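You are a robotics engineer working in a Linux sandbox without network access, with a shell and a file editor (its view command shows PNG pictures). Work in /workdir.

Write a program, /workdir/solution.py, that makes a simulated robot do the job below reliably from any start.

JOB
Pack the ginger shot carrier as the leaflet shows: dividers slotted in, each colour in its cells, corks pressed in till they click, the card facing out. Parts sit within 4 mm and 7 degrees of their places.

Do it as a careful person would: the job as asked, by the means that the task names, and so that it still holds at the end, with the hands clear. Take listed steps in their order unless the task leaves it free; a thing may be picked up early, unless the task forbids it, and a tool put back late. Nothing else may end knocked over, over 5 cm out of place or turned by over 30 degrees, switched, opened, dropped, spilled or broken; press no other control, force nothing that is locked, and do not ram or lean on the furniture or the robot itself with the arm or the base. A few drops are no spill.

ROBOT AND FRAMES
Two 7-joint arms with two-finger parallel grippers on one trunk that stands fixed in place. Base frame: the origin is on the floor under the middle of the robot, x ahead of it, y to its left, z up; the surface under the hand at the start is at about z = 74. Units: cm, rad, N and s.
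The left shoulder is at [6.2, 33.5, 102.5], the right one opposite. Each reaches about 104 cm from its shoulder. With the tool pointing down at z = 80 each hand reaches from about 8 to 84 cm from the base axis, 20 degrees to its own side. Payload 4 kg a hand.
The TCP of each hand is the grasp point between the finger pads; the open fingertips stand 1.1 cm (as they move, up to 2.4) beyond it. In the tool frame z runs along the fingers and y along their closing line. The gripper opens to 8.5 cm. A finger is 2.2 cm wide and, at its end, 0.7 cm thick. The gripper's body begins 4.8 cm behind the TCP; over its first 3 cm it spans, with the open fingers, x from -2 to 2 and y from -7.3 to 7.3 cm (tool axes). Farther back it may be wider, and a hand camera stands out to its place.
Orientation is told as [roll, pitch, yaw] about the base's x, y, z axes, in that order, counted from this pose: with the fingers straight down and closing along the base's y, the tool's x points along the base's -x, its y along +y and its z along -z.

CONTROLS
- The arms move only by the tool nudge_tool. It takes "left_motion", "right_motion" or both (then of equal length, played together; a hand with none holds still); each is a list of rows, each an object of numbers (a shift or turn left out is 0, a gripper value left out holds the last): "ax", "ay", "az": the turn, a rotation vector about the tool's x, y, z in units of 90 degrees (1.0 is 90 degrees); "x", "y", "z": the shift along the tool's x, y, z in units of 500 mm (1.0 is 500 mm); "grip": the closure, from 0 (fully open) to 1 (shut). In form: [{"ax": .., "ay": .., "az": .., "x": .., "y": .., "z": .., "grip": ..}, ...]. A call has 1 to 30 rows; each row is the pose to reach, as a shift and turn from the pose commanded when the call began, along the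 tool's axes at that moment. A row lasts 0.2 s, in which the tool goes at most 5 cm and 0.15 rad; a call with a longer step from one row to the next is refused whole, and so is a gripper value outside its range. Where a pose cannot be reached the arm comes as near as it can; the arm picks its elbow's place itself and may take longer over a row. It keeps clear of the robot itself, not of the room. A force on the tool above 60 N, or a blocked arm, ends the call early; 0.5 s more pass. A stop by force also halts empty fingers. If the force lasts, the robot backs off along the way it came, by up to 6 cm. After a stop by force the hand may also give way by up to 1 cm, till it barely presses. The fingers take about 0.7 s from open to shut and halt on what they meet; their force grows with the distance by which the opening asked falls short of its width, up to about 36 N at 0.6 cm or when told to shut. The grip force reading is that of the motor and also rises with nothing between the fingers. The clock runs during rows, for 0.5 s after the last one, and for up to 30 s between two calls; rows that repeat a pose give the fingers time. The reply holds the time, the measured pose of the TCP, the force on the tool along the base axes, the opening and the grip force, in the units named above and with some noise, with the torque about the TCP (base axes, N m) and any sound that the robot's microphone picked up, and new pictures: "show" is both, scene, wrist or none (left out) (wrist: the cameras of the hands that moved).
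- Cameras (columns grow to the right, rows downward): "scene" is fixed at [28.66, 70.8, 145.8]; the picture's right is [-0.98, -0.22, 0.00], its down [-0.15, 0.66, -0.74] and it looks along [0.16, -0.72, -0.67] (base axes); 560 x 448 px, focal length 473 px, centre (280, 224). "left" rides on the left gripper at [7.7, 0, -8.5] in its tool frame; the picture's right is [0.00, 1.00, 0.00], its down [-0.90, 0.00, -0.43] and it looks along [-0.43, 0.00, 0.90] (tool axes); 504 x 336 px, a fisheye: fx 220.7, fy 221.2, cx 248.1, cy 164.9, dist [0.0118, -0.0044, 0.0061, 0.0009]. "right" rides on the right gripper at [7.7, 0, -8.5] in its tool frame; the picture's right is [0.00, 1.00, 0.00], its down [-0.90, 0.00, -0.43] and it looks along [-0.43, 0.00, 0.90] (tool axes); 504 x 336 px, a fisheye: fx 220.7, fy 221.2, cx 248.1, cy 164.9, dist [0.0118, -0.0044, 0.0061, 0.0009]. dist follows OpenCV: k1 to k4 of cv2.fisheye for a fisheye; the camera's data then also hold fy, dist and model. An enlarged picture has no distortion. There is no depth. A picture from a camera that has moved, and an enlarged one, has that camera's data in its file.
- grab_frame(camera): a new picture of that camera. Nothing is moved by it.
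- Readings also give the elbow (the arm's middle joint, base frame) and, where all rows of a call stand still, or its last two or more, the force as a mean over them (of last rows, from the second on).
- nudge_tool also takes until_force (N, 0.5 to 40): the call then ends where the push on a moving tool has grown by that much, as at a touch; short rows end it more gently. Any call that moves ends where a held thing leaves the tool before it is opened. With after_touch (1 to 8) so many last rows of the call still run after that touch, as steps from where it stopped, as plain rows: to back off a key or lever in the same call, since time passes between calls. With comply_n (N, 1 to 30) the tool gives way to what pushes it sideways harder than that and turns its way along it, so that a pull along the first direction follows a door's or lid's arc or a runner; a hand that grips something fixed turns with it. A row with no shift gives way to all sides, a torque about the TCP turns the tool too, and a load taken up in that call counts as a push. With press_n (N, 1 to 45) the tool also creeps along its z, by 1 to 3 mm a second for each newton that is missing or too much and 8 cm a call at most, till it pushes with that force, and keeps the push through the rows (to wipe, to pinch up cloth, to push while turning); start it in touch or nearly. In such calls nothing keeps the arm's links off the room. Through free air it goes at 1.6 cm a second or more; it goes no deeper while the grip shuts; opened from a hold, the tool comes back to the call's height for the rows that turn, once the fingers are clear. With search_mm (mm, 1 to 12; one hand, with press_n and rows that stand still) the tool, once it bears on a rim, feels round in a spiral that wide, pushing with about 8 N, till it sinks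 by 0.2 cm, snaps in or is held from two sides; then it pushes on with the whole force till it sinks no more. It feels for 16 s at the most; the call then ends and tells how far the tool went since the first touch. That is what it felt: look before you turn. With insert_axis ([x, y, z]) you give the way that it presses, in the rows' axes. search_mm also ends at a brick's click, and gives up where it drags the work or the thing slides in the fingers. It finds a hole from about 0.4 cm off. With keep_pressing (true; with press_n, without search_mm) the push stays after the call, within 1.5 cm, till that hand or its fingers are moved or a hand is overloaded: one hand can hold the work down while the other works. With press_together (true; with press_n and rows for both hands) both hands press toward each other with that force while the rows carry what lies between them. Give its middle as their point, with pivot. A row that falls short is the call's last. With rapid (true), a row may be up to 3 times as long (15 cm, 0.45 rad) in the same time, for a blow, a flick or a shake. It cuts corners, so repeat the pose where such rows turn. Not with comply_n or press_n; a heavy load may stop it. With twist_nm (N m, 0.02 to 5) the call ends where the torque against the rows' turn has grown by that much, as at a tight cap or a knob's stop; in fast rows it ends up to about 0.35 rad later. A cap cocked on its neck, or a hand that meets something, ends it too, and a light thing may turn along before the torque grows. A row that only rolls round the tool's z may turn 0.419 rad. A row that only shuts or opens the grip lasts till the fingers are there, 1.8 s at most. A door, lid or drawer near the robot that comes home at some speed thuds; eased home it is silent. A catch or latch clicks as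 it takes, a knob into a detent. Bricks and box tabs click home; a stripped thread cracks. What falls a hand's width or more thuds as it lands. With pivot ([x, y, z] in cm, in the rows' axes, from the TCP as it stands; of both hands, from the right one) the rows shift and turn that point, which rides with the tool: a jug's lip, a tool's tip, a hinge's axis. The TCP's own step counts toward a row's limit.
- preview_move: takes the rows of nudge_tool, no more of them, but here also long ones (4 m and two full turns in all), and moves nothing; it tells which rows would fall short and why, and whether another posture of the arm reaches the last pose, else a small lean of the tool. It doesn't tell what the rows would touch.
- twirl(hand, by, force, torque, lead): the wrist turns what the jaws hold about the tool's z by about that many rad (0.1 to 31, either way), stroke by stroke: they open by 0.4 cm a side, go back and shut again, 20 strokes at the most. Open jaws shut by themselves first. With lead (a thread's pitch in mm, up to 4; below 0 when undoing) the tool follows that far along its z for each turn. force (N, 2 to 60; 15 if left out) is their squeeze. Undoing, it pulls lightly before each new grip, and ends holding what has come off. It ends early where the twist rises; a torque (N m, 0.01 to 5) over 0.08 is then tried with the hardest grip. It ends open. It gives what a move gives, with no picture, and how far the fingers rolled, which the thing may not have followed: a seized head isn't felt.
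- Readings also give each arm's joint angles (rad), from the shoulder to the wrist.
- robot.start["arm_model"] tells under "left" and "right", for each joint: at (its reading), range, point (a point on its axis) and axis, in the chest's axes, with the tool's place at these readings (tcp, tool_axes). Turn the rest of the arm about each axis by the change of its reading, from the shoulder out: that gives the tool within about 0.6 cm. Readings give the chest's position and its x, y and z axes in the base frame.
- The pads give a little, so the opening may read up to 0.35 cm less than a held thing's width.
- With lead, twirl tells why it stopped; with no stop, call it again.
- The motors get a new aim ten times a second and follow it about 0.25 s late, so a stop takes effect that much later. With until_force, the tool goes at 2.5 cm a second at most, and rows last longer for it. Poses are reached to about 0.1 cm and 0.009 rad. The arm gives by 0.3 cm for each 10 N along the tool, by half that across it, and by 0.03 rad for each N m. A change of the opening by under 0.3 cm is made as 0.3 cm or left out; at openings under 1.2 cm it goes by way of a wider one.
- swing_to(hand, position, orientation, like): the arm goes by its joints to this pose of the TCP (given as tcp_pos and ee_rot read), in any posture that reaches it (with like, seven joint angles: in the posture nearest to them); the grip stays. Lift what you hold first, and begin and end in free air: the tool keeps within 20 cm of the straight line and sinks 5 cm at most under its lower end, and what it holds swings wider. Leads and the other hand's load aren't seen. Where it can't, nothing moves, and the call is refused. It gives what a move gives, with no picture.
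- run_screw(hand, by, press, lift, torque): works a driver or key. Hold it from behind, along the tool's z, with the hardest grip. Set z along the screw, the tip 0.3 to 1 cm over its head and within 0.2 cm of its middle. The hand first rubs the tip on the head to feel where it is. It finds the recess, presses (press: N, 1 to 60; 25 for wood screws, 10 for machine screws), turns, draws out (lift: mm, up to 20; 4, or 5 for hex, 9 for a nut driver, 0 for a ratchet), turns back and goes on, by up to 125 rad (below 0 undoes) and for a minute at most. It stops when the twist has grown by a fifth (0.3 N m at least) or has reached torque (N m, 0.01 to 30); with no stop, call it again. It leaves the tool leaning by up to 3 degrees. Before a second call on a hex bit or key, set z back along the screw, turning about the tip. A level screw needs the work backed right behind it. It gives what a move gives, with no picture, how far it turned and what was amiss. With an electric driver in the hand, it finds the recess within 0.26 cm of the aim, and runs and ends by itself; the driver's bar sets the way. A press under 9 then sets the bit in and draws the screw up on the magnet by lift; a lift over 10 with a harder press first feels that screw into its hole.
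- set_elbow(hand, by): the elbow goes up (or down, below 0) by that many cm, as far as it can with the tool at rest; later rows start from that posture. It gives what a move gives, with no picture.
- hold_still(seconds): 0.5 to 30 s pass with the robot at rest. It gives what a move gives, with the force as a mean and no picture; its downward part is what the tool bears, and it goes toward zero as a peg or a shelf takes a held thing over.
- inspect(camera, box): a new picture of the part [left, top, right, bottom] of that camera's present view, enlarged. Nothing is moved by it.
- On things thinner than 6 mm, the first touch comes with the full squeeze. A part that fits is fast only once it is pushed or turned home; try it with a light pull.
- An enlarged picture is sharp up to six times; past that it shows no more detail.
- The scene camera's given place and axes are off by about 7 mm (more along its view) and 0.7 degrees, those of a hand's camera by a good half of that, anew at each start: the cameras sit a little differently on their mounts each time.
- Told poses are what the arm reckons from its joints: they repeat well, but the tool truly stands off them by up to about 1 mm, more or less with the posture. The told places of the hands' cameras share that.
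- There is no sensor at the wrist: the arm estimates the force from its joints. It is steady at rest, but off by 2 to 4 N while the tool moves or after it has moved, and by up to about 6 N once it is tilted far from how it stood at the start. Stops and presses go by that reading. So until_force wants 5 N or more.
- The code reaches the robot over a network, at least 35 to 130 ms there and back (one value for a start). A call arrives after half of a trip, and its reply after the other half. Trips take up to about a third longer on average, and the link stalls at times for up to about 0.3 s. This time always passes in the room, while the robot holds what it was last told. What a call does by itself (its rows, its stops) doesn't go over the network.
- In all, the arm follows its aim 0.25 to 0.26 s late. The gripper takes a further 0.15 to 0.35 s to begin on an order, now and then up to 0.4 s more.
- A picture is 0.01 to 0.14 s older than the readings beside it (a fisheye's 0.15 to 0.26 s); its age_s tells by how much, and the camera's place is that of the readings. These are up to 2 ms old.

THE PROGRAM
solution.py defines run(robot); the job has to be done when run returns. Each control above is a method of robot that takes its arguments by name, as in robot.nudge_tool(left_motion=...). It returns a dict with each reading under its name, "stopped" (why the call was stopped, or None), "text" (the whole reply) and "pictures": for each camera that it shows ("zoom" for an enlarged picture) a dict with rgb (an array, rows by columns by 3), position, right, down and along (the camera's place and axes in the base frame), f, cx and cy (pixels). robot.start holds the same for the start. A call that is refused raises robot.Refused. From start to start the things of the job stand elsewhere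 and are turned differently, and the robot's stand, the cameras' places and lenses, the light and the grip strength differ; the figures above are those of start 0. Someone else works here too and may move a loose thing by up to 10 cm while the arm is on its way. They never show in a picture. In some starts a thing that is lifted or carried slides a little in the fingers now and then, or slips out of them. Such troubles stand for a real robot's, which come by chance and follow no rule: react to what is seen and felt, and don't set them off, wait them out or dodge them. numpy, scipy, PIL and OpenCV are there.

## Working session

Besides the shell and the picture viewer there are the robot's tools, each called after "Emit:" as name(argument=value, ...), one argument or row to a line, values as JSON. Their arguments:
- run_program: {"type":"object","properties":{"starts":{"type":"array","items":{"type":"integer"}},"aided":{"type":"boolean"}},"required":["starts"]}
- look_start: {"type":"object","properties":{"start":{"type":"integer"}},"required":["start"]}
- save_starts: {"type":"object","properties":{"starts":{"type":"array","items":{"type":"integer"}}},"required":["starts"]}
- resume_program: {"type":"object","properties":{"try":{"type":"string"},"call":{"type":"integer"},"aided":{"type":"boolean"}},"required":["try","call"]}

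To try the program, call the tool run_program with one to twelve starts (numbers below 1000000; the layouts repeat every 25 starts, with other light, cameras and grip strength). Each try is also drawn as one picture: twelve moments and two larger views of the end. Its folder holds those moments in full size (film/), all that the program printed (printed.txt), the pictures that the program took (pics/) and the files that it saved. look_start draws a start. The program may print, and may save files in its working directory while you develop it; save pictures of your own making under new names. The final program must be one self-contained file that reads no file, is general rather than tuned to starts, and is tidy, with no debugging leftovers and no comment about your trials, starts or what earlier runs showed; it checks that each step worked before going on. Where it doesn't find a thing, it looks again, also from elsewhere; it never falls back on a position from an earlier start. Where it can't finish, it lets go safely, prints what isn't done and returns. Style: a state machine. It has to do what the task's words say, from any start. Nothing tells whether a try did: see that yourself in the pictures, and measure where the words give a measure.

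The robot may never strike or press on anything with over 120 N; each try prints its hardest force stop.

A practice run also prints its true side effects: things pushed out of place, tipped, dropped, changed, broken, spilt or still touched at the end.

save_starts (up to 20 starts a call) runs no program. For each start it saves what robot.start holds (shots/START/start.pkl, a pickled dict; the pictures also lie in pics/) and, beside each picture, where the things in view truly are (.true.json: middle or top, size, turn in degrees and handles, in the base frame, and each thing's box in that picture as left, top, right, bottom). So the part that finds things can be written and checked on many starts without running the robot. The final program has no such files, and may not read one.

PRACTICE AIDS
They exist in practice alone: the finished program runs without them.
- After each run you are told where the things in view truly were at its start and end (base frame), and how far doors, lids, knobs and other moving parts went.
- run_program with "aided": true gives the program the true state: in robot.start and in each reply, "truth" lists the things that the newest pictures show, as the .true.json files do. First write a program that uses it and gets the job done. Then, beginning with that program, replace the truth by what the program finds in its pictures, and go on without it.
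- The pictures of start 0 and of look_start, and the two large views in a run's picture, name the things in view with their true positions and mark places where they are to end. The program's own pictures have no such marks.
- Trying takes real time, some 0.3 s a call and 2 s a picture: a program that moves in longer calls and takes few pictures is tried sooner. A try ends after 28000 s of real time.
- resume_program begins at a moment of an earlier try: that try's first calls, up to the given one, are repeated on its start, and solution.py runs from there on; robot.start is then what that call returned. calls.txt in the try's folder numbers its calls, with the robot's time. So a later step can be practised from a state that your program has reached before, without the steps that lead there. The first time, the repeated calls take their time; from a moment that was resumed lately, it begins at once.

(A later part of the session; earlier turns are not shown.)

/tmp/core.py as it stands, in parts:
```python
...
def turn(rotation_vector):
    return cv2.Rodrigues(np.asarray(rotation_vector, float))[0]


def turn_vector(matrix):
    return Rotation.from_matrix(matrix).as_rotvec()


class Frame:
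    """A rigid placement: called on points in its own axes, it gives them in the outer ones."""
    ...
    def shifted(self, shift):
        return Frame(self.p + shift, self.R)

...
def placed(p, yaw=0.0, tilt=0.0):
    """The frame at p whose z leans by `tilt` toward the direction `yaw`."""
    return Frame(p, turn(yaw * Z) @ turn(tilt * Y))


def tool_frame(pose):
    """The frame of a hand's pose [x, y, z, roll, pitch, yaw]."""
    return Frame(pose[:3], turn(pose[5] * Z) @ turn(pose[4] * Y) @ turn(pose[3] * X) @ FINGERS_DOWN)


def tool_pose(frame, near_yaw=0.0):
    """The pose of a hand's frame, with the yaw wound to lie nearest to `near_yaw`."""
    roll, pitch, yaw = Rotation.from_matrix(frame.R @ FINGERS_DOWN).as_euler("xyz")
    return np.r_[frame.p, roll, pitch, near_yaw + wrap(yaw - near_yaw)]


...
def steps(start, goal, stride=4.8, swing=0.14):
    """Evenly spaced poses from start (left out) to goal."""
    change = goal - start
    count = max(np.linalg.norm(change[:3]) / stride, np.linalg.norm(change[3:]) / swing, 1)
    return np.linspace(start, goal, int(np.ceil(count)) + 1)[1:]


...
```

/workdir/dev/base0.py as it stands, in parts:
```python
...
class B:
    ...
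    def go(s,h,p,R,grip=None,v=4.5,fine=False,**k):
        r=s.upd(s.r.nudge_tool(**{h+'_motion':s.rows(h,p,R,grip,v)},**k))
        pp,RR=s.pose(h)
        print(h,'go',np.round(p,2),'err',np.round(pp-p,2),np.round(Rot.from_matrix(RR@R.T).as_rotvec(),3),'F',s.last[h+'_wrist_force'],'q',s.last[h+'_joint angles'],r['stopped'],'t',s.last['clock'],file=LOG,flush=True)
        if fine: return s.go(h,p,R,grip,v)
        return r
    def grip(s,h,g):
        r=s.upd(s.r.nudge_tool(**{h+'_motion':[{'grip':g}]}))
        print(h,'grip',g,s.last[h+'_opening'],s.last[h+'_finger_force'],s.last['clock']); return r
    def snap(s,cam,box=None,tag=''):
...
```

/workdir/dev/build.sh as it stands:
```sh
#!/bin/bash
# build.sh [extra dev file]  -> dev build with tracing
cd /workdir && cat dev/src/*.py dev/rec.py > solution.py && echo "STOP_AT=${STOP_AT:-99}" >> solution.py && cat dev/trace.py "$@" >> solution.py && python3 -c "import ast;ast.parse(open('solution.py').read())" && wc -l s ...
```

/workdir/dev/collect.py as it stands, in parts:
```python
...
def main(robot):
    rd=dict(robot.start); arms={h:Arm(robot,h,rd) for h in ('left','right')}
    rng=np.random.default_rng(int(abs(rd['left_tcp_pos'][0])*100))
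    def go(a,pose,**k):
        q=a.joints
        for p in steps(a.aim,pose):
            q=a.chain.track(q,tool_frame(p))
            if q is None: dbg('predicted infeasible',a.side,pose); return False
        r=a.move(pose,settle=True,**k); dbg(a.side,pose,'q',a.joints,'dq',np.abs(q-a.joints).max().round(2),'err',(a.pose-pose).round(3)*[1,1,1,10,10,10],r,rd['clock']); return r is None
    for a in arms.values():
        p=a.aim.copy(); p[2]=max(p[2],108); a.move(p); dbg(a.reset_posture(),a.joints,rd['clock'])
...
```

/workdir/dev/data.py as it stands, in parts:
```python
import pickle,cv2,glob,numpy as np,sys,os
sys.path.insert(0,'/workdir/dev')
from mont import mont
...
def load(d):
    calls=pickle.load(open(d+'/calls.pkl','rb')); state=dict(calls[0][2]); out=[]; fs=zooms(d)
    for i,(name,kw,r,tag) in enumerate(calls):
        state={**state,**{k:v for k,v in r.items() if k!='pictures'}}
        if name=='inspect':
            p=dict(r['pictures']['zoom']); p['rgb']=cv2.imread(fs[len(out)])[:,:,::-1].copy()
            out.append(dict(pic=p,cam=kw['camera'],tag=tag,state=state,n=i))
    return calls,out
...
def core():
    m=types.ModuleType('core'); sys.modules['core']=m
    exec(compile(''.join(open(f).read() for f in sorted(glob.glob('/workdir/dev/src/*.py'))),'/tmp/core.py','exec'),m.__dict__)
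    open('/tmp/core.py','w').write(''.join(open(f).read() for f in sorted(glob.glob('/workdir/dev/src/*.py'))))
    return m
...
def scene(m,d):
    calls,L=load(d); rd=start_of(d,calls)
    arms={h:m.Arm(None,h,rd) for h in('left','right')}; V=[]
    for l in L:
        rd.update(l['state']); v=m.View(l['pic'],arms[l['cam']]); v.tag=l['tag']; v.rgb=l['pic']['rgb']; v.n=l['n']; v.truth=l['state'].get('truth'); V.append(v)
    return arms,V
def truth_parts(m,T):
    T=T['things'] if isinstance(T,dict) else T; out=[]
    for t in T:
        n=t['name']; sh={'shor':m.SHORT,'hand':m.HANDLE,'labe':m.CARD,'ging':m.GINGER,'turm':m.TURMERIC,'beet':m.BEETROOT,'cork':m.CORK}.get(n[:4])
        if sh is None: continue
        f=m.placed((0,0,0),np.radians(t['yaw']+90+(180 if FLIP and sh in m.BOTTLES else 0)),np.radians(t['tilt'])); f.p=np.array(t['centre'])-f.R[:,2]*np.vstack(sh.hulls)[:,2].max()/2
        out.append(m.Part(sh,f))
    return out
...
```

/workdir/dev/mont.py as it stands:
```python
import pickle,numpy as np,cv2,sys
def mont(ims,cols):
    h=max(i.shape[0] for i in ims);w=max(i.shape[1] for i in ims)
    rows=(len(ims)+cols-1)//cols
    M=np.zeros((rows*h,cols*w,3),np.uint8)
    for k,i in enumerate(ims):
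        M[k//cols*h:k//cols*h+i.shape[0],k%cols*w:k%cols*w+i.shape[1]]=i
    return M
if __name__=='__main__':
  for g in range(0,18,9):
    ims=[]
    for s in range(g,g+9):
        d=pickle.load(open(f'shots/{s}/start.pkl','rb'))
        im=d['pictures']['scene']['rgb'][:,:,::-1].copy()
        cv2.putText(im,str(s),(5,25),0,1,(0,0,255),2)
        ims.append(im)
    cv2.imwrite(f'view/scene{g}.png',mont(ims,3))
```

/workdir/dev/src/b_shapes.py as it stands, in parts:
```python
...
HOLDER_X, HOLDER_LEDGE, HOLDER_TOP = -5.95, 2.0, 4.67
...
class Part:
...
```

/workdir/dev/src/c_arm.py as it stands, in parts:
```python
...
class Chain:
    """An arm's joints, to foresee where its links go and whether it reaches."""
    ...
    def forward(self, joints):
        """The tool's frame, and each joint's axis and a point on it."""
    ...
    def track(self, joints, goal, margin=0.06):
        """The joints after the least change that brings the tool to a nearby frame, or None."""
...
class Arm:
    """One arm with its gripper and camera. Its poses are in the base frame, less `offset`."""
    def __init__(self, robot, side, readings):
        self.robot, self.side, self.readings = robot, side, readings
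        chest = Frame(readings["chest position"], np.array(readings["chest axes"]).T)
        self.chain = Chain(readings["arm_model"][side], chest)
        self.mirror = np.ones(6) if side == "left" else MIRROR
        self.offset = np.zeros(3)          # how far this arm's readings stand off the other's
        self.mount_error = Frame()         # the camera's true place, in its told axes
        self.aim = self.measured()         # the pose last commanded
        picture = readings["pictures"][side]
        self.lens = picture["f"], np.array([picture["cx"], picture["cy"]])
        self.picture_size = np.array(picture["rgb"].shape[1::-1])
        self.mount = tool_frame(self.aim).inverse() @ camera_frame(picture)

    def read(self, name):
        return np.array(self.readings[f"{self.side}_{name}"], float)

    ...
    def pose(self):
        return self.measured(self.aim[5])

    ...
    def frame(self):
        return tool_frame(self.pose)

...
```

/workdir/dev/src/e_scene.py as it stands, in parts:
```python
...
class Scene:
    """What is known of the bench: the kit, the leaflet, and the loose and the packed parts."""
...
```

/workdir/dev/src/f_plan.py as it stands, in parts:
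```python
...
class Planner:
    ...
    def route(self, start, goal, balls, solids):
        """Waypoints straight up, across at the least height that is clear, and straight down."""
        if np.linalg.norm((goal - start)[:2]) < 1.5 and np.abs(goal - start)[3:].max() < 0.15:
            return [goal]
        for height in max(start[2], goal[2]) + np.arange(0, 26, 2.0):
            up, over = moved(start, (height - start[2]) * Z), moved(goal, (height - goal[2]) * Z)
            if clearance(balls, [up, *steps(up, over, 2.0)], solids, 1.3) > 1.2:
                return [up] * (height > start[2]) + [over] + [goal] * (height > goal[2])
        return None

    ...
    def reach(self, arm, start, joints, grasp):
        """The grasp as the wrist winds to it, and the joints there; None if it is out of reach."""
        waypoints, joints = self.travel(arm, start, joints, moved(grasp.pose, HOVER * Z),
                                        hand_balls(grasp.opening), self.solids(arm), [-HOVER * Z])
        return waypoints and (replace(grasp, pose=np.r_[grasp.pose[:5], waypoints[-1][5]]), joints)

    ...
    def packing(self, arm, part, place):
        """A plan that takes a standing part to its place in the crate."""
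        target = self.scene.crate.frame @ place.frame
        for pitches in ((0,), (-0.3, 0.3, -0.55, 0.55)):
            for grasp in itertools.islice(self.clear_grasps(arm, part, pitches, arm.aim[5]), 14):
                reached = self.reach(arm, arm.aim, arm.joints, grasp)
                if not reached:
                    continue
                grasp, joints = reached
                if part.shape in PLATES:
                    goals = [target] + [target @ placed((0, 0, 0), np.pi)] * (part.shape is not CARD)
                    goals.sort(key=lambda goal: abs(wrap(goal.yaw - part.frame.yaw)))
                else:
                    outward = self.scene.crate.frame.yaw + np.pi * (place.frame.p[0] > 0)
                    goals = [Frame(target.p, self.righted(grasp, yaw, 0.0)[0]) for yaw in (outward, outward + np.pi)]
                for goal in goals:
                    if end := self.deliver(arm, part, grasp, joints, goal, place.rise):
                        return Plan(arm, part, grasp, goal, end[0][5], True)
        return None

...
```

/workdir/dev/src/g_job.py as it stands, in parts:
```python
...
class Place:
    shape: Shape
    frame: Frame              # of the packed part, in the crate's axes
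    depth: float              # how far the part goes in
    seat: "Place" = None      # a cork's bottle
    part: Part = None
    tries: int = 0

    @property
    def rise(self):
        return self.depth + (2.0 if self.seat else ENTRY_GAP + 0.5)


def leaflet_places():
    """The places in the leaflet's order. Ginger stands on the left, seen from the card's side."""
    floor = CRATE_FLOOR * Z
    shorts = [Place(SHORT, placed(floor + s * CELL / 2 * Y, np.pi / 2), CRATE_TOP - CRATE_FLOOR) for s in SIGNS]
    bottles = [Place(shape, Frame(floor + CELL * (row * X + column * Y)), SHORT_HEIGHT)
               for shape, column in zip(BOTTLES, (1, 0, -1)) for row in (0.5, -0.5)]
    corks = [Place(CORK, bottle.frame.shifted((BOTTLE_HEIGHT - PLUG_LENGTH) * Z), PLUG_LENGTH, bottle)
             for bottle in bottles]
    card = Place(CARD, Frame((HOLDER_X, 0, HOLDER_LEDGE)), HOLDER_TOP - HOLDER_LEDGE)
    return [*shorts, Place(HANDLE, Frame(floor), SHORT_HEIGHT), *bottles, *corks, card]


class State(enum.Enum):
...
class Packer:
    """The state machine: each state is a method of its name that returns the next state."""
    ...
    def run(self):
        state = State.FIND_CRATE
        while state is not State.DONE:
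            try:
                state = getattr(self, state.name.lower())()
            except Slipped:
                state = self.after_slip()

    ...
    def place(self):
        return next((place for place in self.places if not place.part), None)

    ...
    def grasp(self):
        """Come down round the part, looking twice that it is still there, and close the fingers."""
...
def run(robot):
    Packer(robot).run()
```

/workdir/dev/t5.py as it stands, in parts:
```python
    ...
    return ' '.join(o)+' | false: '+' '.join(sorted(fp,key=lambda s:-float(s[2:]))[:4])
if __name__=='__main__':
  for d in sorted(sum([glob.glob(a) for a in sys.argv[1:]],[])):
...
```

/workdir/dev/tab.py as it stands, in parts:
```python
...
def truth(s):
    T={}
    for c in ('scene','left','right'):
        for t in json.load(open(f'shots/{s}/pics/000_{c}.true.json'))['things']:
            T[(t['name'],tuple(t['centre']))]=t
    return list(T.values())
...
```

```bash
cd /workdir/dev && python3 - <<'EOF'
def sub(f,a,b,n=1):
    f='/workdir/dev/'+f
    s=open(f).read(); assert a in s,(f,a); open(f,'w').write(s.replace(a,b,n))
sub('src/f_plan.py','return [up] * (height > start[2]) + [over] + [goal] * (height > goal[2])','return [up] * int(height > start[2]) + [over] + [goal] * int(height > goal[2])')
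EOF
cat > mock.py <<'EOF'
"""Kinematic dry run of the state machine on the 25 layouts, with vision replaced by the truth."""
import os; os.chdir('/workdir')
from data import *
import time,tab,traceback
from dataclasses import replace
m=core()
class Mock:
    class Refused(Exception): pass
    def __init__(s,start):
        s.start=start; s.rd={k:v for k,v in start.items()}; s.t=0; s.short=0; s.swings=0
        chest=m.Frame(start['chest position'],np.array(start['chest axes']).T)
        s.ch={h:m.Chain(start['arm_model'][h],chest) for h in('left','right')}
        s.q={h:np.array(start[h+'_joint angles']) for h in s.ch}
        s.f={h:m.tool_frame(np.r_[start[h+'_tcp_pos'],start[h+'_ee_rot']]) for h in s.ch}
    def out(s,h,text='',stopped=None):
        p=m.tool_pose(s.f[h]); s.rd.update({h+'_tcp_pos':p[:3],h+'_ee_rot':p[3:],h+'_joint angles':s.q[h],'text':text,'stopped':stopped}); return dict(s.rd)
    def nudge_tool(s,**k):
        h='left' if 'left_motion' in k else 'right'; f0=s.f[h]; s.t+=.5
        assert len(k[h+'_motion'])<=30
        for r in k[h+'_motion']:
            f=f0@m.Frame(50*np.array([r['x'],r['y'],r['z']]),m.turn(np.pi/2*np.array([r['ax'],r['ay'],r['az']])))
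            assert np.linalg.norm(f.p-s.f[h].p)<5 and np.linalg.norm(m.turn_vector(f.R@s.f[h].R.T))<.15
            q=s.ch[h].track(s.q[h],f,0); s.t+=.2
            if q is None: s.short+=1; return s.out(h,'out of reach')
            s.q[h],s.f[h]=q,f
            if 'grip' in r: s.rd[h+'_opening']=(1-r['grip'])*8.5 if r['grip']<1 else s.P.plan.grasp.width
        return s.out(h,'click')
    def swing_to(s,hand,position,orientation,like):
        f=m.tool_frame(np.r_[position,orientation]); q=np.array(like); f0=s.ch[hand].forward(q)[0]
        for p in m.steps(m.tool_pose(f0,orientation[2]),np.r_[position,orientation]): q=s.ch[hand].track(q,m.tool_frame(p))
        s.t+=np.abs(q-s.q[hand]).max()*3; s.swings+=1
        s.q[hand],s.f[hand]=q,f; return s.out(hand)
class V:
    def __init__(s,arm): s.tool=arm.frame
m.Arm.look=lambda s,t,r:V(s)
def dry(n,verbose=False):
    st=pickle.load(open(f'shots/{n}/start.pkl','rb')); R=Mock(st); T=truth_parts(m,tab.truth(n))
    for t in T: t.match=1
    C=[t for t in T if t.shape is m.CARD][0].frame.p-[14.5,0,0]
    m.find_crate=lambda v,h:m.Part(m.CRATE,m.placed(C)); m.fit=lambda p,*a,**k:replace(p,match=1)
    def fl(s,v): s.leaflet=m.Part(m.LEAFLET,m.placed(C+[25,1,-.6])); s.loose=T
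    m.Scene.find_leaflet=fl; m.Scene.drop_absent=lambda s,v:None; m.Scene.take_stock=lambda s,v,b=():None
    P=R.P=m.Packer(R); log=[]; ch=P.choose; go=P.go
    def choose():
        t=time.process_time(); r=ch(); dt=time.process_time()-t
        if r is m.State.GRASP:
            p=P.plan; log.append(f"{p.arm.side[0].upper() if p.packs else '('+p.arm.side[0]}{p.part.shape.name[:2]}"+(f"p{p.grasp.pose[4]:.1f}" if abs(p.grasp.pose[4])>.01 else '')+('' if p.packs else ')')+(f"[{dt:.0f}s]" if dt>5 else ''))
            if verbose: print(log[-1],p.part.middle,p.grasp.pose,p.goal.p,p.goal_yaw,p.arm.joints)
        elif P.place: log.append('FAIL '+P.place.shape.name)
        return r
    P.choose=choose
    try: P.run()
    except Exception: print(traceback.format_exc()[-900:])
    print(n,f't{R.t:.0f} short{R.short} swings{R.swings}',' '.join(log),flush=True)
    return P
m.print=lambda *a:None
if __name__=='__main__':
    for n in sys.argv[1:]: dry(int(n),len(sys.argv)==2)
EOF
time python3 mock.py 17
```

```text
Lsh [53.  25.  78.1] [53.    25.    81.442  0.     0.     1.571] [48.    3.45 75.6 ] 3.141592653589793 [-0.616  0.458  0.049  1.249 -0.022  1.435  2.234]
Lsh [53.  39.  78.1] [53.    39.    81.442  0.     0.     4.712] [48.    8.55 75.6 ] 0.0 [ 0.778  0.646  0.274  1.525 -0.195  0.997 -0.45 ]
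Lha [62.  32.  81.3] [62.    33.5   87.692  0.     0.     4.712] [48.   6.  75.6] 4.71238898038469 [ 0.209  0.65  -0.506  1.608  0.361  0.978  2.31 ]
Lgi [34.4  2.5 78.4] [34.4    2.5   85.007  0.     0.     4.712] [50.55 11.1  75.6 ] 3.141592653589793 [ 0.953  0.574  0.663  1.527 -0.371  1.169 -1.793]
Lgi [66.3 34.5 78.4] [66.3   34.5   85.007  0.     0.     3.142] [45.45 11.1  75.6 ] 0.0 [ 0.693  0.575  0.38   1.545 -0.232  1.067 -0.256]
Rtu [ 40.9 -15.3  78.4] [ 40.9   -15.3    85.007   0.      0.     -1.571] [50.55  6.   75.6 ] -3.141592653589793 [-0.384  0.135  0.009  1.605 -0.001  1.401  1.963]
Rtu [ 55.6 -31.3  78.4] [ 55.6   -31.3    85.007   0.      0.     -3.142] [45.45  6.   75.6 ] -4.440892098500626e-16 [ 0.708  0.776 -0.019  1.125  0.014  1.241 -0.727]
Rbe [36.1 -4.3 78.4] [36.1   -4.3   85.007  0.     0.     0.   ] [50.55  0.9  75.6 ] -3.141592653589793 [ 0.417  0.801 -0.72   1.281  0.522  1.246  1.996]
Rbe [ 34.8 -23.4  78.4] [ 34.8   -23.4    85.007   0.      0.     -3.142] [45.45  0.9  75.6 ] 4.440892098500626e-16 [ 0.613  0.701 -0.065  1.275  0.045  1.167 -0.681]
Rco [ 49.2   -16.8    77.077] [ 49.2   -16.8    78.637   0.      0.     -0.785] [50.55 11.1  83.6 ] -3.141592653589793 [ 0.378  0.688 -0.579  1.428  0.391  1.142  2.126]
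Rco [ 49.4   -22.2    77.077] [ 49.4   -22.2    78.637   0.      0.     -3.142] [45.45 11.1  83.6 ] 0.0 [ 0.851  0.851  0.186  0.889 -0.141  1.412 -0.705]
Rco [ 54.4   -21.6    77.077] [ 54.4   -21.6    78.637   0.      0.      0.   ] [50.55  6.   83.6 ] -3.141592653589793 [ 0.602  0.814 -0.535  1.065  0.389  1.354  2.065]
Rco [ 39.4   -29.8    77.077] [ 39.4   -29.8    78.637   0.      0.     -3.142] [45.45  6.   83.6 ] 4.440892098500626e-16 [ 0.818  0.755  0.215  1.083 -0.152  1.318 -0.622]
Rco [ 47.7   -32.5    77.077] [ 47.7   -32.5    78.637   0.      0.      0.   ] [50.55  0.9  83.6 ] -3.141592653589793 [ 0.548  0.707 -0.441  1.242  0.295  1.256  2.154]
Rco [ 64.2   -36.3    76.077] [ 64.2   -36.3    77.637   0.      0.     -1.571] [45.45  0.9  83.6 ] 4.440892098500626e-16 [ 0.804  0.679  0.294  1.239 -0.193  1.25  -0.511]
17 t471 short0 swings4 Lsh Lsh Lha Lgi Lgi Rtu Rtu Rbe Rbe Rco Rco Rco Rco Rco Rco FAIL card FAIL card FAIL card
real	0m10.149s
user	0m10.290s
sys	0m0.052s
```

```bash
cd /workdir/dev && python3 - <<'EOF'
def sub(f,a,b,n=1):
    f='/workdir/dev/'+f
    s=open(f).read(); assert a in s,(f,a); open(f,'w').write(s.replace(a,b,n))
sub('src/g_job.py','''    part: Part = None
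    tries''','''    drop: float = 0.0         # the part is let go this far above its place
    part: Part = None
    tries''')
sub('src/g_job.py','return self.depth + (2.0','return self.depth - self.drop + (2.0')
sub('src/g_job.py','HOLDER_TOP - HOLDER_LEDGE)\n','HOLDER_TOP - HOLDER_LEDGE, drop=1.75)\n')
sub('src/f_plan.py','target = self.scene.crate.frame @ place.frame\n','target = self.scene.crate.frame @ place.frame.shifted(place.drop * Z)\n')
EOF
time (python3 mock.py 17 0 1 2 3 4 5 6 7 8 9 10 11 & python3 mock.py 12 13 14 15 16 18 19 20 21 22 23 24; wait)
```

```text
12 t445 short0 swings2 Lsh Lsh Lha Lgi Rgi Rtu Rtu Rbe Lbe Rco Rco Rco Rco Rco Rco Rca
17 t471 short0 swings4 Lsh Lsh Lha Lgi Lgi Rtu Rtu Rbe Rbe Rco Rco Rco Rco Rco Rco FAIL card FAIL card FAIL card
13 t512 short1 swings5 Lsh Lsh Lha Lgi Lgi Rtu Rtu Rbe Rbe Rco Rco Rco Rco Rco (rcop0.8) (rcop0.8) Rco FAIL card FAIL card FAIL card
0 t533 short0 swings6 Lsh Lsh Lha Rgi Lgi Rtu Rtu Lbe Rbe Rcop0.3 Rco Rco (rcop0.8) (rcop0.6) Rco (rcop-0.8) (rcop-0.8) Rco FAIL cork FAIL cork FAIL cork
14 t516 short2 swings7 Lsh Lsh Lha Rgi Lgi Rtu Rtu Lbe Rbe Rco Rco Rco Rco Rco (rcop0.5) Rco FAIL card FAIL card FAIL card
1 t349 short0 swings3 Lsh Lsh Lha Rgi Lgi Rtu (rco) (rco) (rco) (rco) (rco) (rco) (rco) (rco) (rco) (rco) (rco) (rco) FAIL turmeric bottle
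15 t505 short0 swings4 Lsh Lsh Lha Lgi Rgi Rtu Rtu Lbe Rbep-0.3 Rco Rco Rco Rco (rcop-0.8) (rcop-0.8) Rco (rcop-0.8) (rcop-0.8) Rco Rca
2 t444 short0 swings3 Lsh Lsh Lha Lgi Lgi Rtu Rtu Lbe Rbe Rco Rco Rcop0.3 Rco Rco FAIL cork FAIL cork FAIL cork
16 t482 short0 swings4 Lsh Lsh Lha Rgi Lgi Rtu Rtu Lbe Rbe Rco Lco Rco Rco Rco (rcop0.8) (rcop0.8) Rco Rca
3 t470 short1 swings5 Lsh Lsh Lha Rgi Lgi Ltu Rtu Rbe Lbe Rco Rco Rco Rco Rco FAIL cork FAIL cork FAIL cork
4 t229 short0 swings4 Lsh Lsh Lha Lgi FAIL ginger bottle FAIL ginger bottle FAIL ginger bottle
5 t521 short0 swings6 Lsh Lsh Lha Rgi Lgi Rtu (rtup0.8) Rtu Lbe Rbe Rco Lco Rco Rco (rcop-0.8) (rcop-0.8) Rco FAIL cork FAIL cork FAIL cork
18 t524 short1 swings8 Lsh Lsh Lha Rgi Lgi Rtu Rtu Lbe (rbep0.8) Rbe Rco Rco Rco Rco Rco Rco FAIL card FAIL card FAIL card
6 t262 short0 swings3 Lsh Lsh Lha Lgi Lgi Rtu FAIL turmeric bottle FAIL turmeric bottle FAIL turmeric bottle
19 t500 short0 swings5 Lsh Lsh Lha Lgi Lgi Rtu (rtup0.8) Rtu Rbe Lbe Rco Rcop-0.3 Rco Rco Rco Rco Rca
20 t468 short1 swings4 Lsh Lsh Lha Lgi Lgi Rtu Rtup-0.3 Lbe (rbep0.8) Lbe Rco Rco Rco Rco Rco Rco Rca
7 t472 short0 swings6 Lsh Lsh Lha Lgi Lgi Rtu Rtu Lbe Rbe Rco Rco Rco (rcop0.8) (rcop0.8) Rco FAIL cork FAIL cork FAIL cork
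21 t499 short3 swings7 Lsh Lsh Lha Rgi Lgi Ltu Rtu Lbe Rbe Rco Rco Rco Rco Rco FAIL cork FAIL cork FAIL cork
8 t263 short0 swings5 Lsh Lsh Lha Lgi Lgi Ltu FAIL turmeric bottle FAIL turmeric bottle FAIL turmeric bottle
22 t463 short1 swings5 Lsh Lsh Lha Lgi Rgi Rtu Rtu Lbe Rbe Rco Rco Rco Rco Rco FAIL cork FAIL cork FAIL cork
9 t298 short0 swings3 Lsh Lsh Lha Lgi Lgi Ltu Rtu Lbe (rco) (rco) FAIL beetroot bottle
10 t285 short0 swings3 Lsh Lsh Lha Lgi Rgi Rtu FAIL turmeric bottle FAIL turmeric bottle FAIL turmeric bottle
11 t457 short0 swings4 Lsh Lsh Lha Lgi Lgip-0.3 Rtu Rtu Lbe Rbe Rco Rco Rco Rco Rco (rcop-0.3) Rco Rca
23 t436 short0 swings6 Lsh Lsh Lha Lgi Rgi Ltu Rtu Rbe Rbe Rco Rco Rco Rco FAIL cork FAIL cork FAIL cork
24 t467 short0 swings4 Lsh Lsh Lha Rgi Lgi Rtu Rtup-0.3 Rbe Rbe Rcop0.3 Rco Rco Rco Rco Rco Rca
real	1m16.565s
user	2m22.104s
sys	0m0.270s
```

```bash
cd /workdir && STOP_AT=4 dev/build.sh
```

```text
1631 solution.py
```

Emit:
run_program(
  starts=[17,12],
  aided=true,
)

```text
start 17: the program ran to its end; ended at 381 s after 223 calls; force stops 0; side effects: none; picture: runs/016_start17/film.png
truly, at the start (base frame, cm): short divider middle [53.0, 39.0, 78.1], turned -90.0 degrees; short divider middle [53.0, 25.0, 78.1], turned -90.0 degrees; handle divider middle [62.0, 32.0, 81.2], turned -90.0 degrees; ginger shot bottle middle [34.4, 2.5, 79.6], turned -33.0 degrees; ginger shot bottle middle [66.3, 34.5, 79.6], turned -174.0 degrees; turmeric shot bottle middle [55.6, -31.3, 79.6], turned 68.0 degrees; turmeric shot bottle middle [40.9, -15.3, 79.6], turned -87.0 degrees; beetroot shot bottle middle [36.1, -4.3, 79.6], turned -67.0 degrees; beetroot shot bottle middle [34.8, -23.4, 79.6], turned 162.0 degrees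; label card middle [62.5, 6.0, 77.6], turned -90.0 degrees; cork stopper middle [49.2, -16.8, 76.3], turned -107.0 degrees; cork stopper middle [54.4, -21.6, 76.3], turned -38.0 degrees; cork stopper middle [64.2, -36.3, 75.3], turned 48.0 degrees; cork stopper middle [47.7, -32.5, 76.3], turned 5.0 degrees; cork stopper middle [39.4, -29.8, 76.3], turned -146.0 degrees; cork stopper middle [49.4, -22.2, 76.3], turned 104.0 degrees
truly, at the end (base frame, cm): short divider middle [48.2, 8.6, 81.4], turned 0.0 degrees; short divider middle [47.9, 3.5, 78.7], turned -180.0 degrees; handle divider middle [62.0, 32.0, 81.2], turned -90.0 degrees; ginger shot bottle middle [34.4, 2.5, 79.6], turned -33.0 degrees; ginger shot bottle middle [66.3, 34.5, 79.6], turned -174.0 degrees; turmeric shot bottle middle [55.6, -31.3, 79.6], turned 68.0 degrees; turmeric shot bottle middle [40.9, -15.3, 79.6], turned -87.0 degrees; beetroot shot bottle middle [36.1, -4.3, 79.6], turned -67.0 degrees; beetroot shot bottle middle [34.8, -23.4, 79.6], turned 162.0 degrees; label card middle [62.5, 6.0, 77.6], turned -90.0 degrees; cork stopper middle [49.2, -16.8, 76.3], turned -107.0 degrees; cork stopper middle [54.4, -21.6, 76.3], turned -38.0 degrees; cork stopper middle [64.2, -36.3, 75.3], turned 48.0 degrees; cork stopper middle [47.7, -32.5, 76.3], turned 5.0 degrees; cork stopper middle [39.4, -29.8, 76.3], turned -146.0 degrees; cork stopper middle [49.4, -22.2, 76.3], turned 104.0 degrees
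Not packed: short divider, handle divider, ginger bottle, ginger bottle, turmeric bottle, turmeric bottle, beetroot bottle, beetroot bottle, cork, cork, cork, cork, cork, cork, card

start 12: the program ran to its end; ended at 649 s after 344 calls; force stops 0; side effects: none; picture: runs/016_start12/film.png
truly, at the start (base frame, cm): short divider middle [53.0, 29.0, 78.1], turned -90.0 degrees; short divider middle [53.0, 15.0, 78.1], turned -90.0 degrees; handle divider middle [62.0, 22.0, 81.2], turned -90.0 degrees; ginger shot bottle middle [56.2, -27.6, 79.6], turned 6.0 degrees; ginger shot bottle middle [48.9, 20.0, 79.6], turned -156.0 degrees; turmeric shot bottle middle [49.5, -29.9, 79.6], turned -105.0 degrees; turmeric shot bottle middle [30.8, -17.2, 79.6], turned 128.0 degrees; beetroot shot bottle middle [46.0, 26.2, 79.6], turned -15.0 degrees; beetroot shot bottle middle [41.7, -32.1, 79.6], turned 171.0 degrees; label card middle [62.5, -4.0, 77.6], turned -90.0 degrees; cork stopper middle [35.5, -8.1, 76.3], turned -60.0 degrees; cork stopper middle [37.2, -17.0, 76.3], turned -157.0 degrees; cork stopper middle [30.4, -23.6, 76.3], turned 0.0 degrees; cork stopper middle [33.9, -36.8, 76.3], turned 117.0 degrees; cork stopper middle [66.2, -34.6, 76.3], turned 128.0 degrees; cork stopper middle [48.8, -44.0, 76.3], turned -114.0 degrees
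truly, at the end (base frame, cm): short divider middle [47.9, -1.5, 78.7], turned -180.0 degrees; short divider middle [48.0, -6.6, 78.7], turned -180.0 degrees; handle divider middle [48.0, -4.0, 81.8], turned -90.0 degrees; ginger shot bottle middle [56.2, -27.6, 79.6], turned 6.0 degrees; ginger shot bottle middle [48.9, 20.0, 79.6], turned -156.0 degrees; turmeric shot bottle middle [49.5, -29.9, 79.6], turned -105.0 degrees; turmeric shot bottle middle [30.8, -17.2, 79.6], turned 128.0 degrees; beetroot shot bottle middle [46.0, 26.2, 79.6], turned -15.0 degrees; beetroot shot bottle middle [41.7, -32.1, 79.6], turned 171.0 degrees; label card middle [62.5, -4.0, 77.6], turned -90.0 degrees; cork stopper middle [35.5, -8.1, 76.3], turned -60.0 degrees; cork stopper middle [37.2, -17.0, 76.3], turned -157.0 degrees; cork stopper middle [30.4, -23.6, 76.3], turned 0.0 degrees; cork stopper middle [33.9, -36.8, 76.3], turned 117.0 degrees; cork stopper middle [66.2, -34.6, 76.3], turned 128.0 degrees; cork stopper middle [48.8, -44.0, 76.3], turned -114.0 degrees
Not packed: handle divider, ginger bottle, ginger bottle, turmeric bottle, turmeric bottle, beetroot bottle, beetroot bottle, cork, cork, cork, cork, cork, cork, card
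```

```bash
cd /workdir && head -90 runs/016_start17/log.txt | cut -c1-230
```

```text
== find_crate->SURVEY #29 t62 cpu1.3 [47.95  5.9  74.91] 0.0140 m0.76 off[ 0.04  0.15 -0.03]
== survey->STUDY #62 t94 cpu1.6 
== study->STUDY #68 t115 cpu15.6 [34.34  2.26 78.29]
== study->STUDY #77 t144 cpu9.0 [ 49.42 -22.38  77.01]
== study->STUDY #83 t158 cpu8.8 [ 64.24 -36.36  76.02]
== study->CHOOSE #83 t158 cpu0.0 sh(53,25|0.53) sh(53,39|0.68) ha(62,32|0.74) ca(62,6|0.45) tu(41,-16|0.51) tu(56,-31|0.59) be(36,-5|0.51) be(35,-24|0.50) co(54,-22|0.70) co(39,-30|0.76) co(48,-33|0.72) gi(34,2|0.39) co(49,-22|0.7
== choose->GRASP #83 t158 cpu0.1 [0] left shor[52.98 24.85 78.38] T0.0 m0.53 grasp[52.98 24.85 81.72  0.    0.    1.58] o2.1 packs=True goal[47.98  3.35 75.51] T0.00 yaw0.01
  #84 t163.2 ['right hand out of reach, approached as far as the arm can: row 5 (row 5: joint 6 at its end (1 is at the shoulder); short by 0.8 cm and 0.0 rad)']
   move#84 to[ 64.82 -35.35 108.     0.    -0.35  -2.09] at[ 64.69 -35.32 107.14   0.    -0.35  -2.09] q[0.17 0.95 0.38 0.33 0.01 2.05 1.14] out of reach
   fit#87 shor[52.91 24.89 78.39] T0.0 m0.88 |err[-0.09 -0.11  0.29] T0 d[-0.07  0.04  0.01] rot[-0.    0.01  0.25]
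   fit#89 shor[52.91 24.92 78.25] T0.0 m0.83 |err[-0.09 -0.08  0.15] T0 d[-0.    0.03 -0.14] rot[-0.   -0.02  0.14]
   grip#91 0.00 -> 0.48 f36.8
== grasp->CARRY #91 t177 cpu0.1 
== carry->INSERT #93 t182 cpu0.0 
   fit#94 shor[48.21  3.29 84.37] T0.7 m0.73 |err[ 0.01 -0.11 -0.13] T0 d[ 0.18 -0.08 -0.25] rot[-0.29  0.35  1.36]
   fit#94 crat[47.93  5.94 77.71] T0.0 m0.73 d[-0.02  0.04  0.  ] rot[-0.    0.    0.08]
   fit#103 shor[47.9   3.43 84.26] T1.0 m0.72 |err[ 0.   -0.07  0.06] T0 d[-0.04  0.01  0.14] rot[-0.01  0.2   0.16]
   fit#103 crat[47.93  5.96 77.71] T0.0 m0.71 d[-0.01  0.06  0.  ] rot[0.  0.  0.1]
   fit#114 shor[47.94  3.46 84.15] T1.2 m0.72 |err[-0.06 -0.04  0.05] T0 d[-0.02 -0.    0.05] rot[-0.09 -0.31  0.03]
   fit#114 crat[47.93  5.97 77.71] T0.0 m0.72 d[-0.02  0.08  0.01] rot[0.   0.   0.12]
   move#115 e[-0.02  0.02 -0.06 -0.1   0.36  0.29] F[-0.7  1.4  0.7] M[-0.29 -0.36 -0.04] o0.48 None
   fit#116 shor[47.86  3.43 82.42] T1.4 m0.78 |err[-0.04 -0.07 -0.18] T0 d[-0.05 -0.   -0.24] rot[ 0.01 -0.51  0.05]
   move#117 e[-0.02 -0.   -0.04 -0.1   0.36  0.29] F[0.5 0.  0.9] M[-0.01 -0.07 -0.04] o0.48 None
  #118 t219.1 ["stopped in row 5 (left hand): the force on the tool changed by as much as was asked; the commanded pose now lies on the row's line, as far along as the tool got"]
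   move#118 e[-0.02 -0.01  0.37 -0.1   0.46  0.29] F[0.1 0.2 1.8] M[-0.01 -0.14 -0.08] o0.48 stopped in row 5 (left hand): the force on the tool changed by as much as was asked; the commanded pose now lies on the row's line, as fa
   grip#119 1.40 -> 1.4 f0.1
== insert->CHECK #120 t222 cpu0.3 
   fit#121 shor[47.63  3.33 78.71] T1.1 m0.89 |err[-0.27 -0.17  0.01] T0 d[-0.24 -0.05  0.11] rot[-1.86 -0.04  0.47]
== check->CHOOSE #121 t222 cpu0.0 
== choose->GRASP #121 t222 cpu0.1 [1] left shor[52.98 38.81 77.57] T0.0 m0.68 grasp[52.98 38.81 80.91  0.    0.    4.73] o2.1 packs=True goal[47.91  8.45 75.51] T0.00 yaw0.01
   fit#124 shor[53.01 38.79 77.6 ] T0.0 m0.90 |err[ 0.01 -0.21 -0.5 ] T0 d[ 0.03 -0.02  0.03] rot[-0.    0.02 -0.55]
   fit#126 shor[53.02 38.78 77.63] T0.0 m0.89 |err[ 0.02 -0.22 -0.47] T0 d[ 0.02 -0.01  0.03] rot[-0.    0.03 -0.57]
   grip#128 0.00 -> 0.52 f36.5
== grasp->CARRY #128 t237 cpu0.1 
== carry->INSERT #131 t248 cpu0.1 
   fit#132 shor[47.63  8.39 84.95] T1.1 m0.79 |err[-0.07 -0.01 -0.15] T0 d[-0.29 -0.08  0.35] rot[-0.17  2.21  1.19]
   fit#132 crat[48.01  5.94 77.72] T0.0 m0.79 d[0.06 0.04 0.01] rot[-0.   0.  -0.2]
   fit#143 shor[47.99  8.57 84.01] T1.4 m0.80 |err[-0.11 -0.03 -0.19] T1 d[-0.06 -0.   -0.07] rot[-0.23  2.03  0.1 ]
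   fit#143 crat[48.01  5.95 77.72] T0.0 m0.78 d[0.07 0.05 0.01] rot[-0.    0.   -0.19]
   fit#146 shor[47.97  8.52 84.11] T1.3 m0.81 |err[-0.13 -0.08 -0.19] T2 d[-0.02  0.    0.03] rot[ 0.14 -0.12  0.01]
   fit#146 crat[48.    5.94 77.71] T0.0 m0.79 d[0.05 0.04 0.01] rot[-0.    0.   -0.17]
  #156 t284.6 ["stopped in row 9 (left hand): the force on the tool changed by as much as was asked; the commanded pose now lies on the row's line, as far along as the tool got"]
   move#156 e[-0.04 -0.    0.56  0.38 -0.87  0.03] F[-1.   1.2  2.4] M[-0.12 -0.23 -0.03] o0.48 stopped in row 9 (left hand): the force on the tool changed by as much as was asked; the commanded pose now lies on the row's line, as
   fit#158 shor[47.94  8.48 84.67] T2.1 m0.82 |err[-0.16 -0.02 -0.13] T2 d[-0.02 -0.    0.02] rot[-0.15  1.3   0.05]
   fit#158 crat[48.    5.94 77.72] T0.0 m0.82 d[0.06 0.04 0.01] rot[-0.    0.   -0.19]
   fit#161 shor[48.03  8.48 84.21] T2.1 m0.83 |err[-0.07 -0.02 -0.09] T3 d[ 0.02 -0.    0.04] rot[-0.06 -1.75  0.01]
   fit#161 crat[48.03  5.94 77.72] T0.0 m0.77 d[0.09 0.04 0.01] rot[-0.   -0.   -0.22]
  #162 t292.1 ["stopped in row 9 (left hand): the force on the tool changed by as much as was asked; the commanded pose now lies on the row's line, as far along as the tool got"]
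   move#162 e[ 0.02 -0.03  0.61 -0.5  -0.2   0.31] F[-0.9  1.   0.2] M[-0.11 -0.27 -0.05] o0.48 stopped in row 9 (left hand): the force on the tool changed by as much as was asked; the commanded pose now lies on the row's line, as
   fit#164 shor[47.98  8.58 84.68] T2.4 m0.83 |err[-0.12 -0.02 -0.12] T3 d[ 0.03  0.   -0.  ] rot[ 0.1  -1.07 -0.04]
   fit#164 crat[48.    5.94 77.72] T0.0 m0.81 d[0.05 0.05 0.01] rot[-0.    0.   -0.17]
   fit#171 shor[47.87  8.48 84.  ] T2.6 m0.79 |err[-0.23 -0.02 -0.2 ] T1 d[-0.08 -0.01 -0.07] rot[-0.2   2.3  -0.03]
   fit#171 crat[48.02  5.95 77.71] T0.0 m0.76 d[0.08 0.05 0.01] rot[-0.   0.  -0.2]
   fit#173 shor[47.98  8.5  84.11] T2.9 m0.77 |err[-0.22 -0.1  -0.19] T2 d[-0.03  0.    0.  ] rot[0.13 2.11 0.  ]
   fit#173 crat[48.01  5.94 77.71] T0.0 m0.78 d[0.07 0.04 0.  ] rot[-0.   -0.   -0.21]
  #179 t316.2 ["stopped in row 10 (left hand): the force on the tool changed by as much as was asked; the commanded pose now lies on the row's line, as far along as the tool got"]
   move#179 e[-0.01 -0.01  0.49  0.1   0.3   0.06] F[-1.4  1.8  2. ] M[-0.28 -0.36 -0.17] o0.48 stopped in row 10 (left hand): the force on the tool changed by as much as was asked; the commanded pose now lies on the row's line, a
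   fit#181 shor[48.08  8.57 84.47] T2.7 m0.76 |err[-0.12 -0.03 -0.23] T4 d[ 0.1  -0.   -0.08] rot[-0.06 -2.1  -0.02]
   fit#181 crat[48.04  5.94 77.73] T0.0 m0.78 d[0.09 0.05 0.02] rot[-0.  -0.  -0.2]
   fit#183 shor[47.98  8.5  84.09] T2.6 m0.78 |err[-0.12 -0.   -0.21] T3 d[-0.03  0.    0.03] rot[-0.02  1.02  0.03]
   fit#183 crat[48.03  5.95 77.72] T0.0 m0.77 d[0.08 0.05 0.01] rot[-0.    0.   -0.22]
  #184 t322.0 ["stopped in row 9 (left hand): the force on the tool changed by as much as was asked; the commanded pose now lies on the row's line, as far along as the tool got"]
   move#184 e[ 0.01 -0.01  0.5   0.04 -0.59  0.04] F[-0.9  0.2  1.2] M[-0.12 -0.22  0.01] o0.48 stopped in row 9 (left hand): the force on the tool changed by as much as was asked; the commanded pose now lies on the row's line, as
   fit#186 shor[47.89  8.5  84.7 ] T3.4 m0.79 |err[-0.21 -0.   -0.2 ] T3 d[-0.04 -0.    0.02] rot[-0.    2.4   0.01]
   fit#186 crat[48.01  5.95 77.72] T0.0 m0.77 d[0.06 0.05 0.01] rot[-0.    0.   -0.24]
   fit#196 shor[47.94  8.5  83.96] T2.8 m0.77 |err[-0.26 -0.1  -0.34] T5 d[-0.02  0.   -0.12] rot[-0.01  0.79  0.02]
   fit#196 crat[48.02  5.94 77.72] T0.0 m0.74 d[0.07 0.04 0.01] rot[-0.   -0.   -0.19]
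   fit#202 shor[48.02  8.5  84.22] T3.2 m0.78 |err[-0.18 -0.   -0.18] T5 d[ 0.03 -0.01  0.12] rot[-0.18 -2.58 -0.1 ]
   fit#202 crat[48.03  5.94 77.72] T0.0 m0.78 d[0.09 0.04 0.01] rot[-0.    0.   -0.18]
  #213 t365.7 ["stopped in row 10 (left hand): the force on the tool changed by as much as was asked; the commanded pose now lies on the row's line, as far along as the tool got"]
   move#213 e[-0.05 -0.02  0.43  0.13 -0.46 -0.  ] F[-2.2  0.8  1.9] M[-0.04 -0.37 -0.2 ] o0.48 stopped in row 10 (left hand): the force on the tool changed by as much as was asked; the commanded pose now lies on the row's line, a
   fit#215 shor[47.91  8.51 84.58] T3.8 m0.76 |err[-0.29 -0.09 -0.22] T4 d[-0.09  0.01 -0.02] rot[0.12 3.46 0.07]
   fit#215 crat[48.01  5.93 77.72] T0.0 m0.79 d[0.07 0.03 0.02] rot[-0.   -0.   -0.23]
   fit#217 shor[48.03  8.48 84.07] T3.0 m0.73 |err[-0.27 -0.02 -0.23] T5 d[ 0.02 -0.   -0.03] rot[-0.07 -0.58 -0.01]
   fit#217 crat[48.03  5.93 77.72] T0.0 m0.78 d[0.09 0.04 0.01] rot[-0.   -0.   -0.13]
  #218 t371.9 ["stopped in row 10 (left hand): the force on the tool changed by as much as was asked; the commanded pose now lies on the row's line, as far along as the tool got"]
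   move#218 e[ 0.07 -0.01  0.25 -0.25  0.1  -0.09] F[-1.2  2.1  0.5] M[-0.23 -0.19  0.  ] o0.48 stopped in row 10 (left hand): the force on the tool changed by as much as was asked; the commanded pose now lies on the row's line, a
== insert->FINISH #219 t373 cpu1.2 
   grip#220 1.40 -> 1.4 f0.1
== finish->DONE #223 t381 cpu0.0 
```

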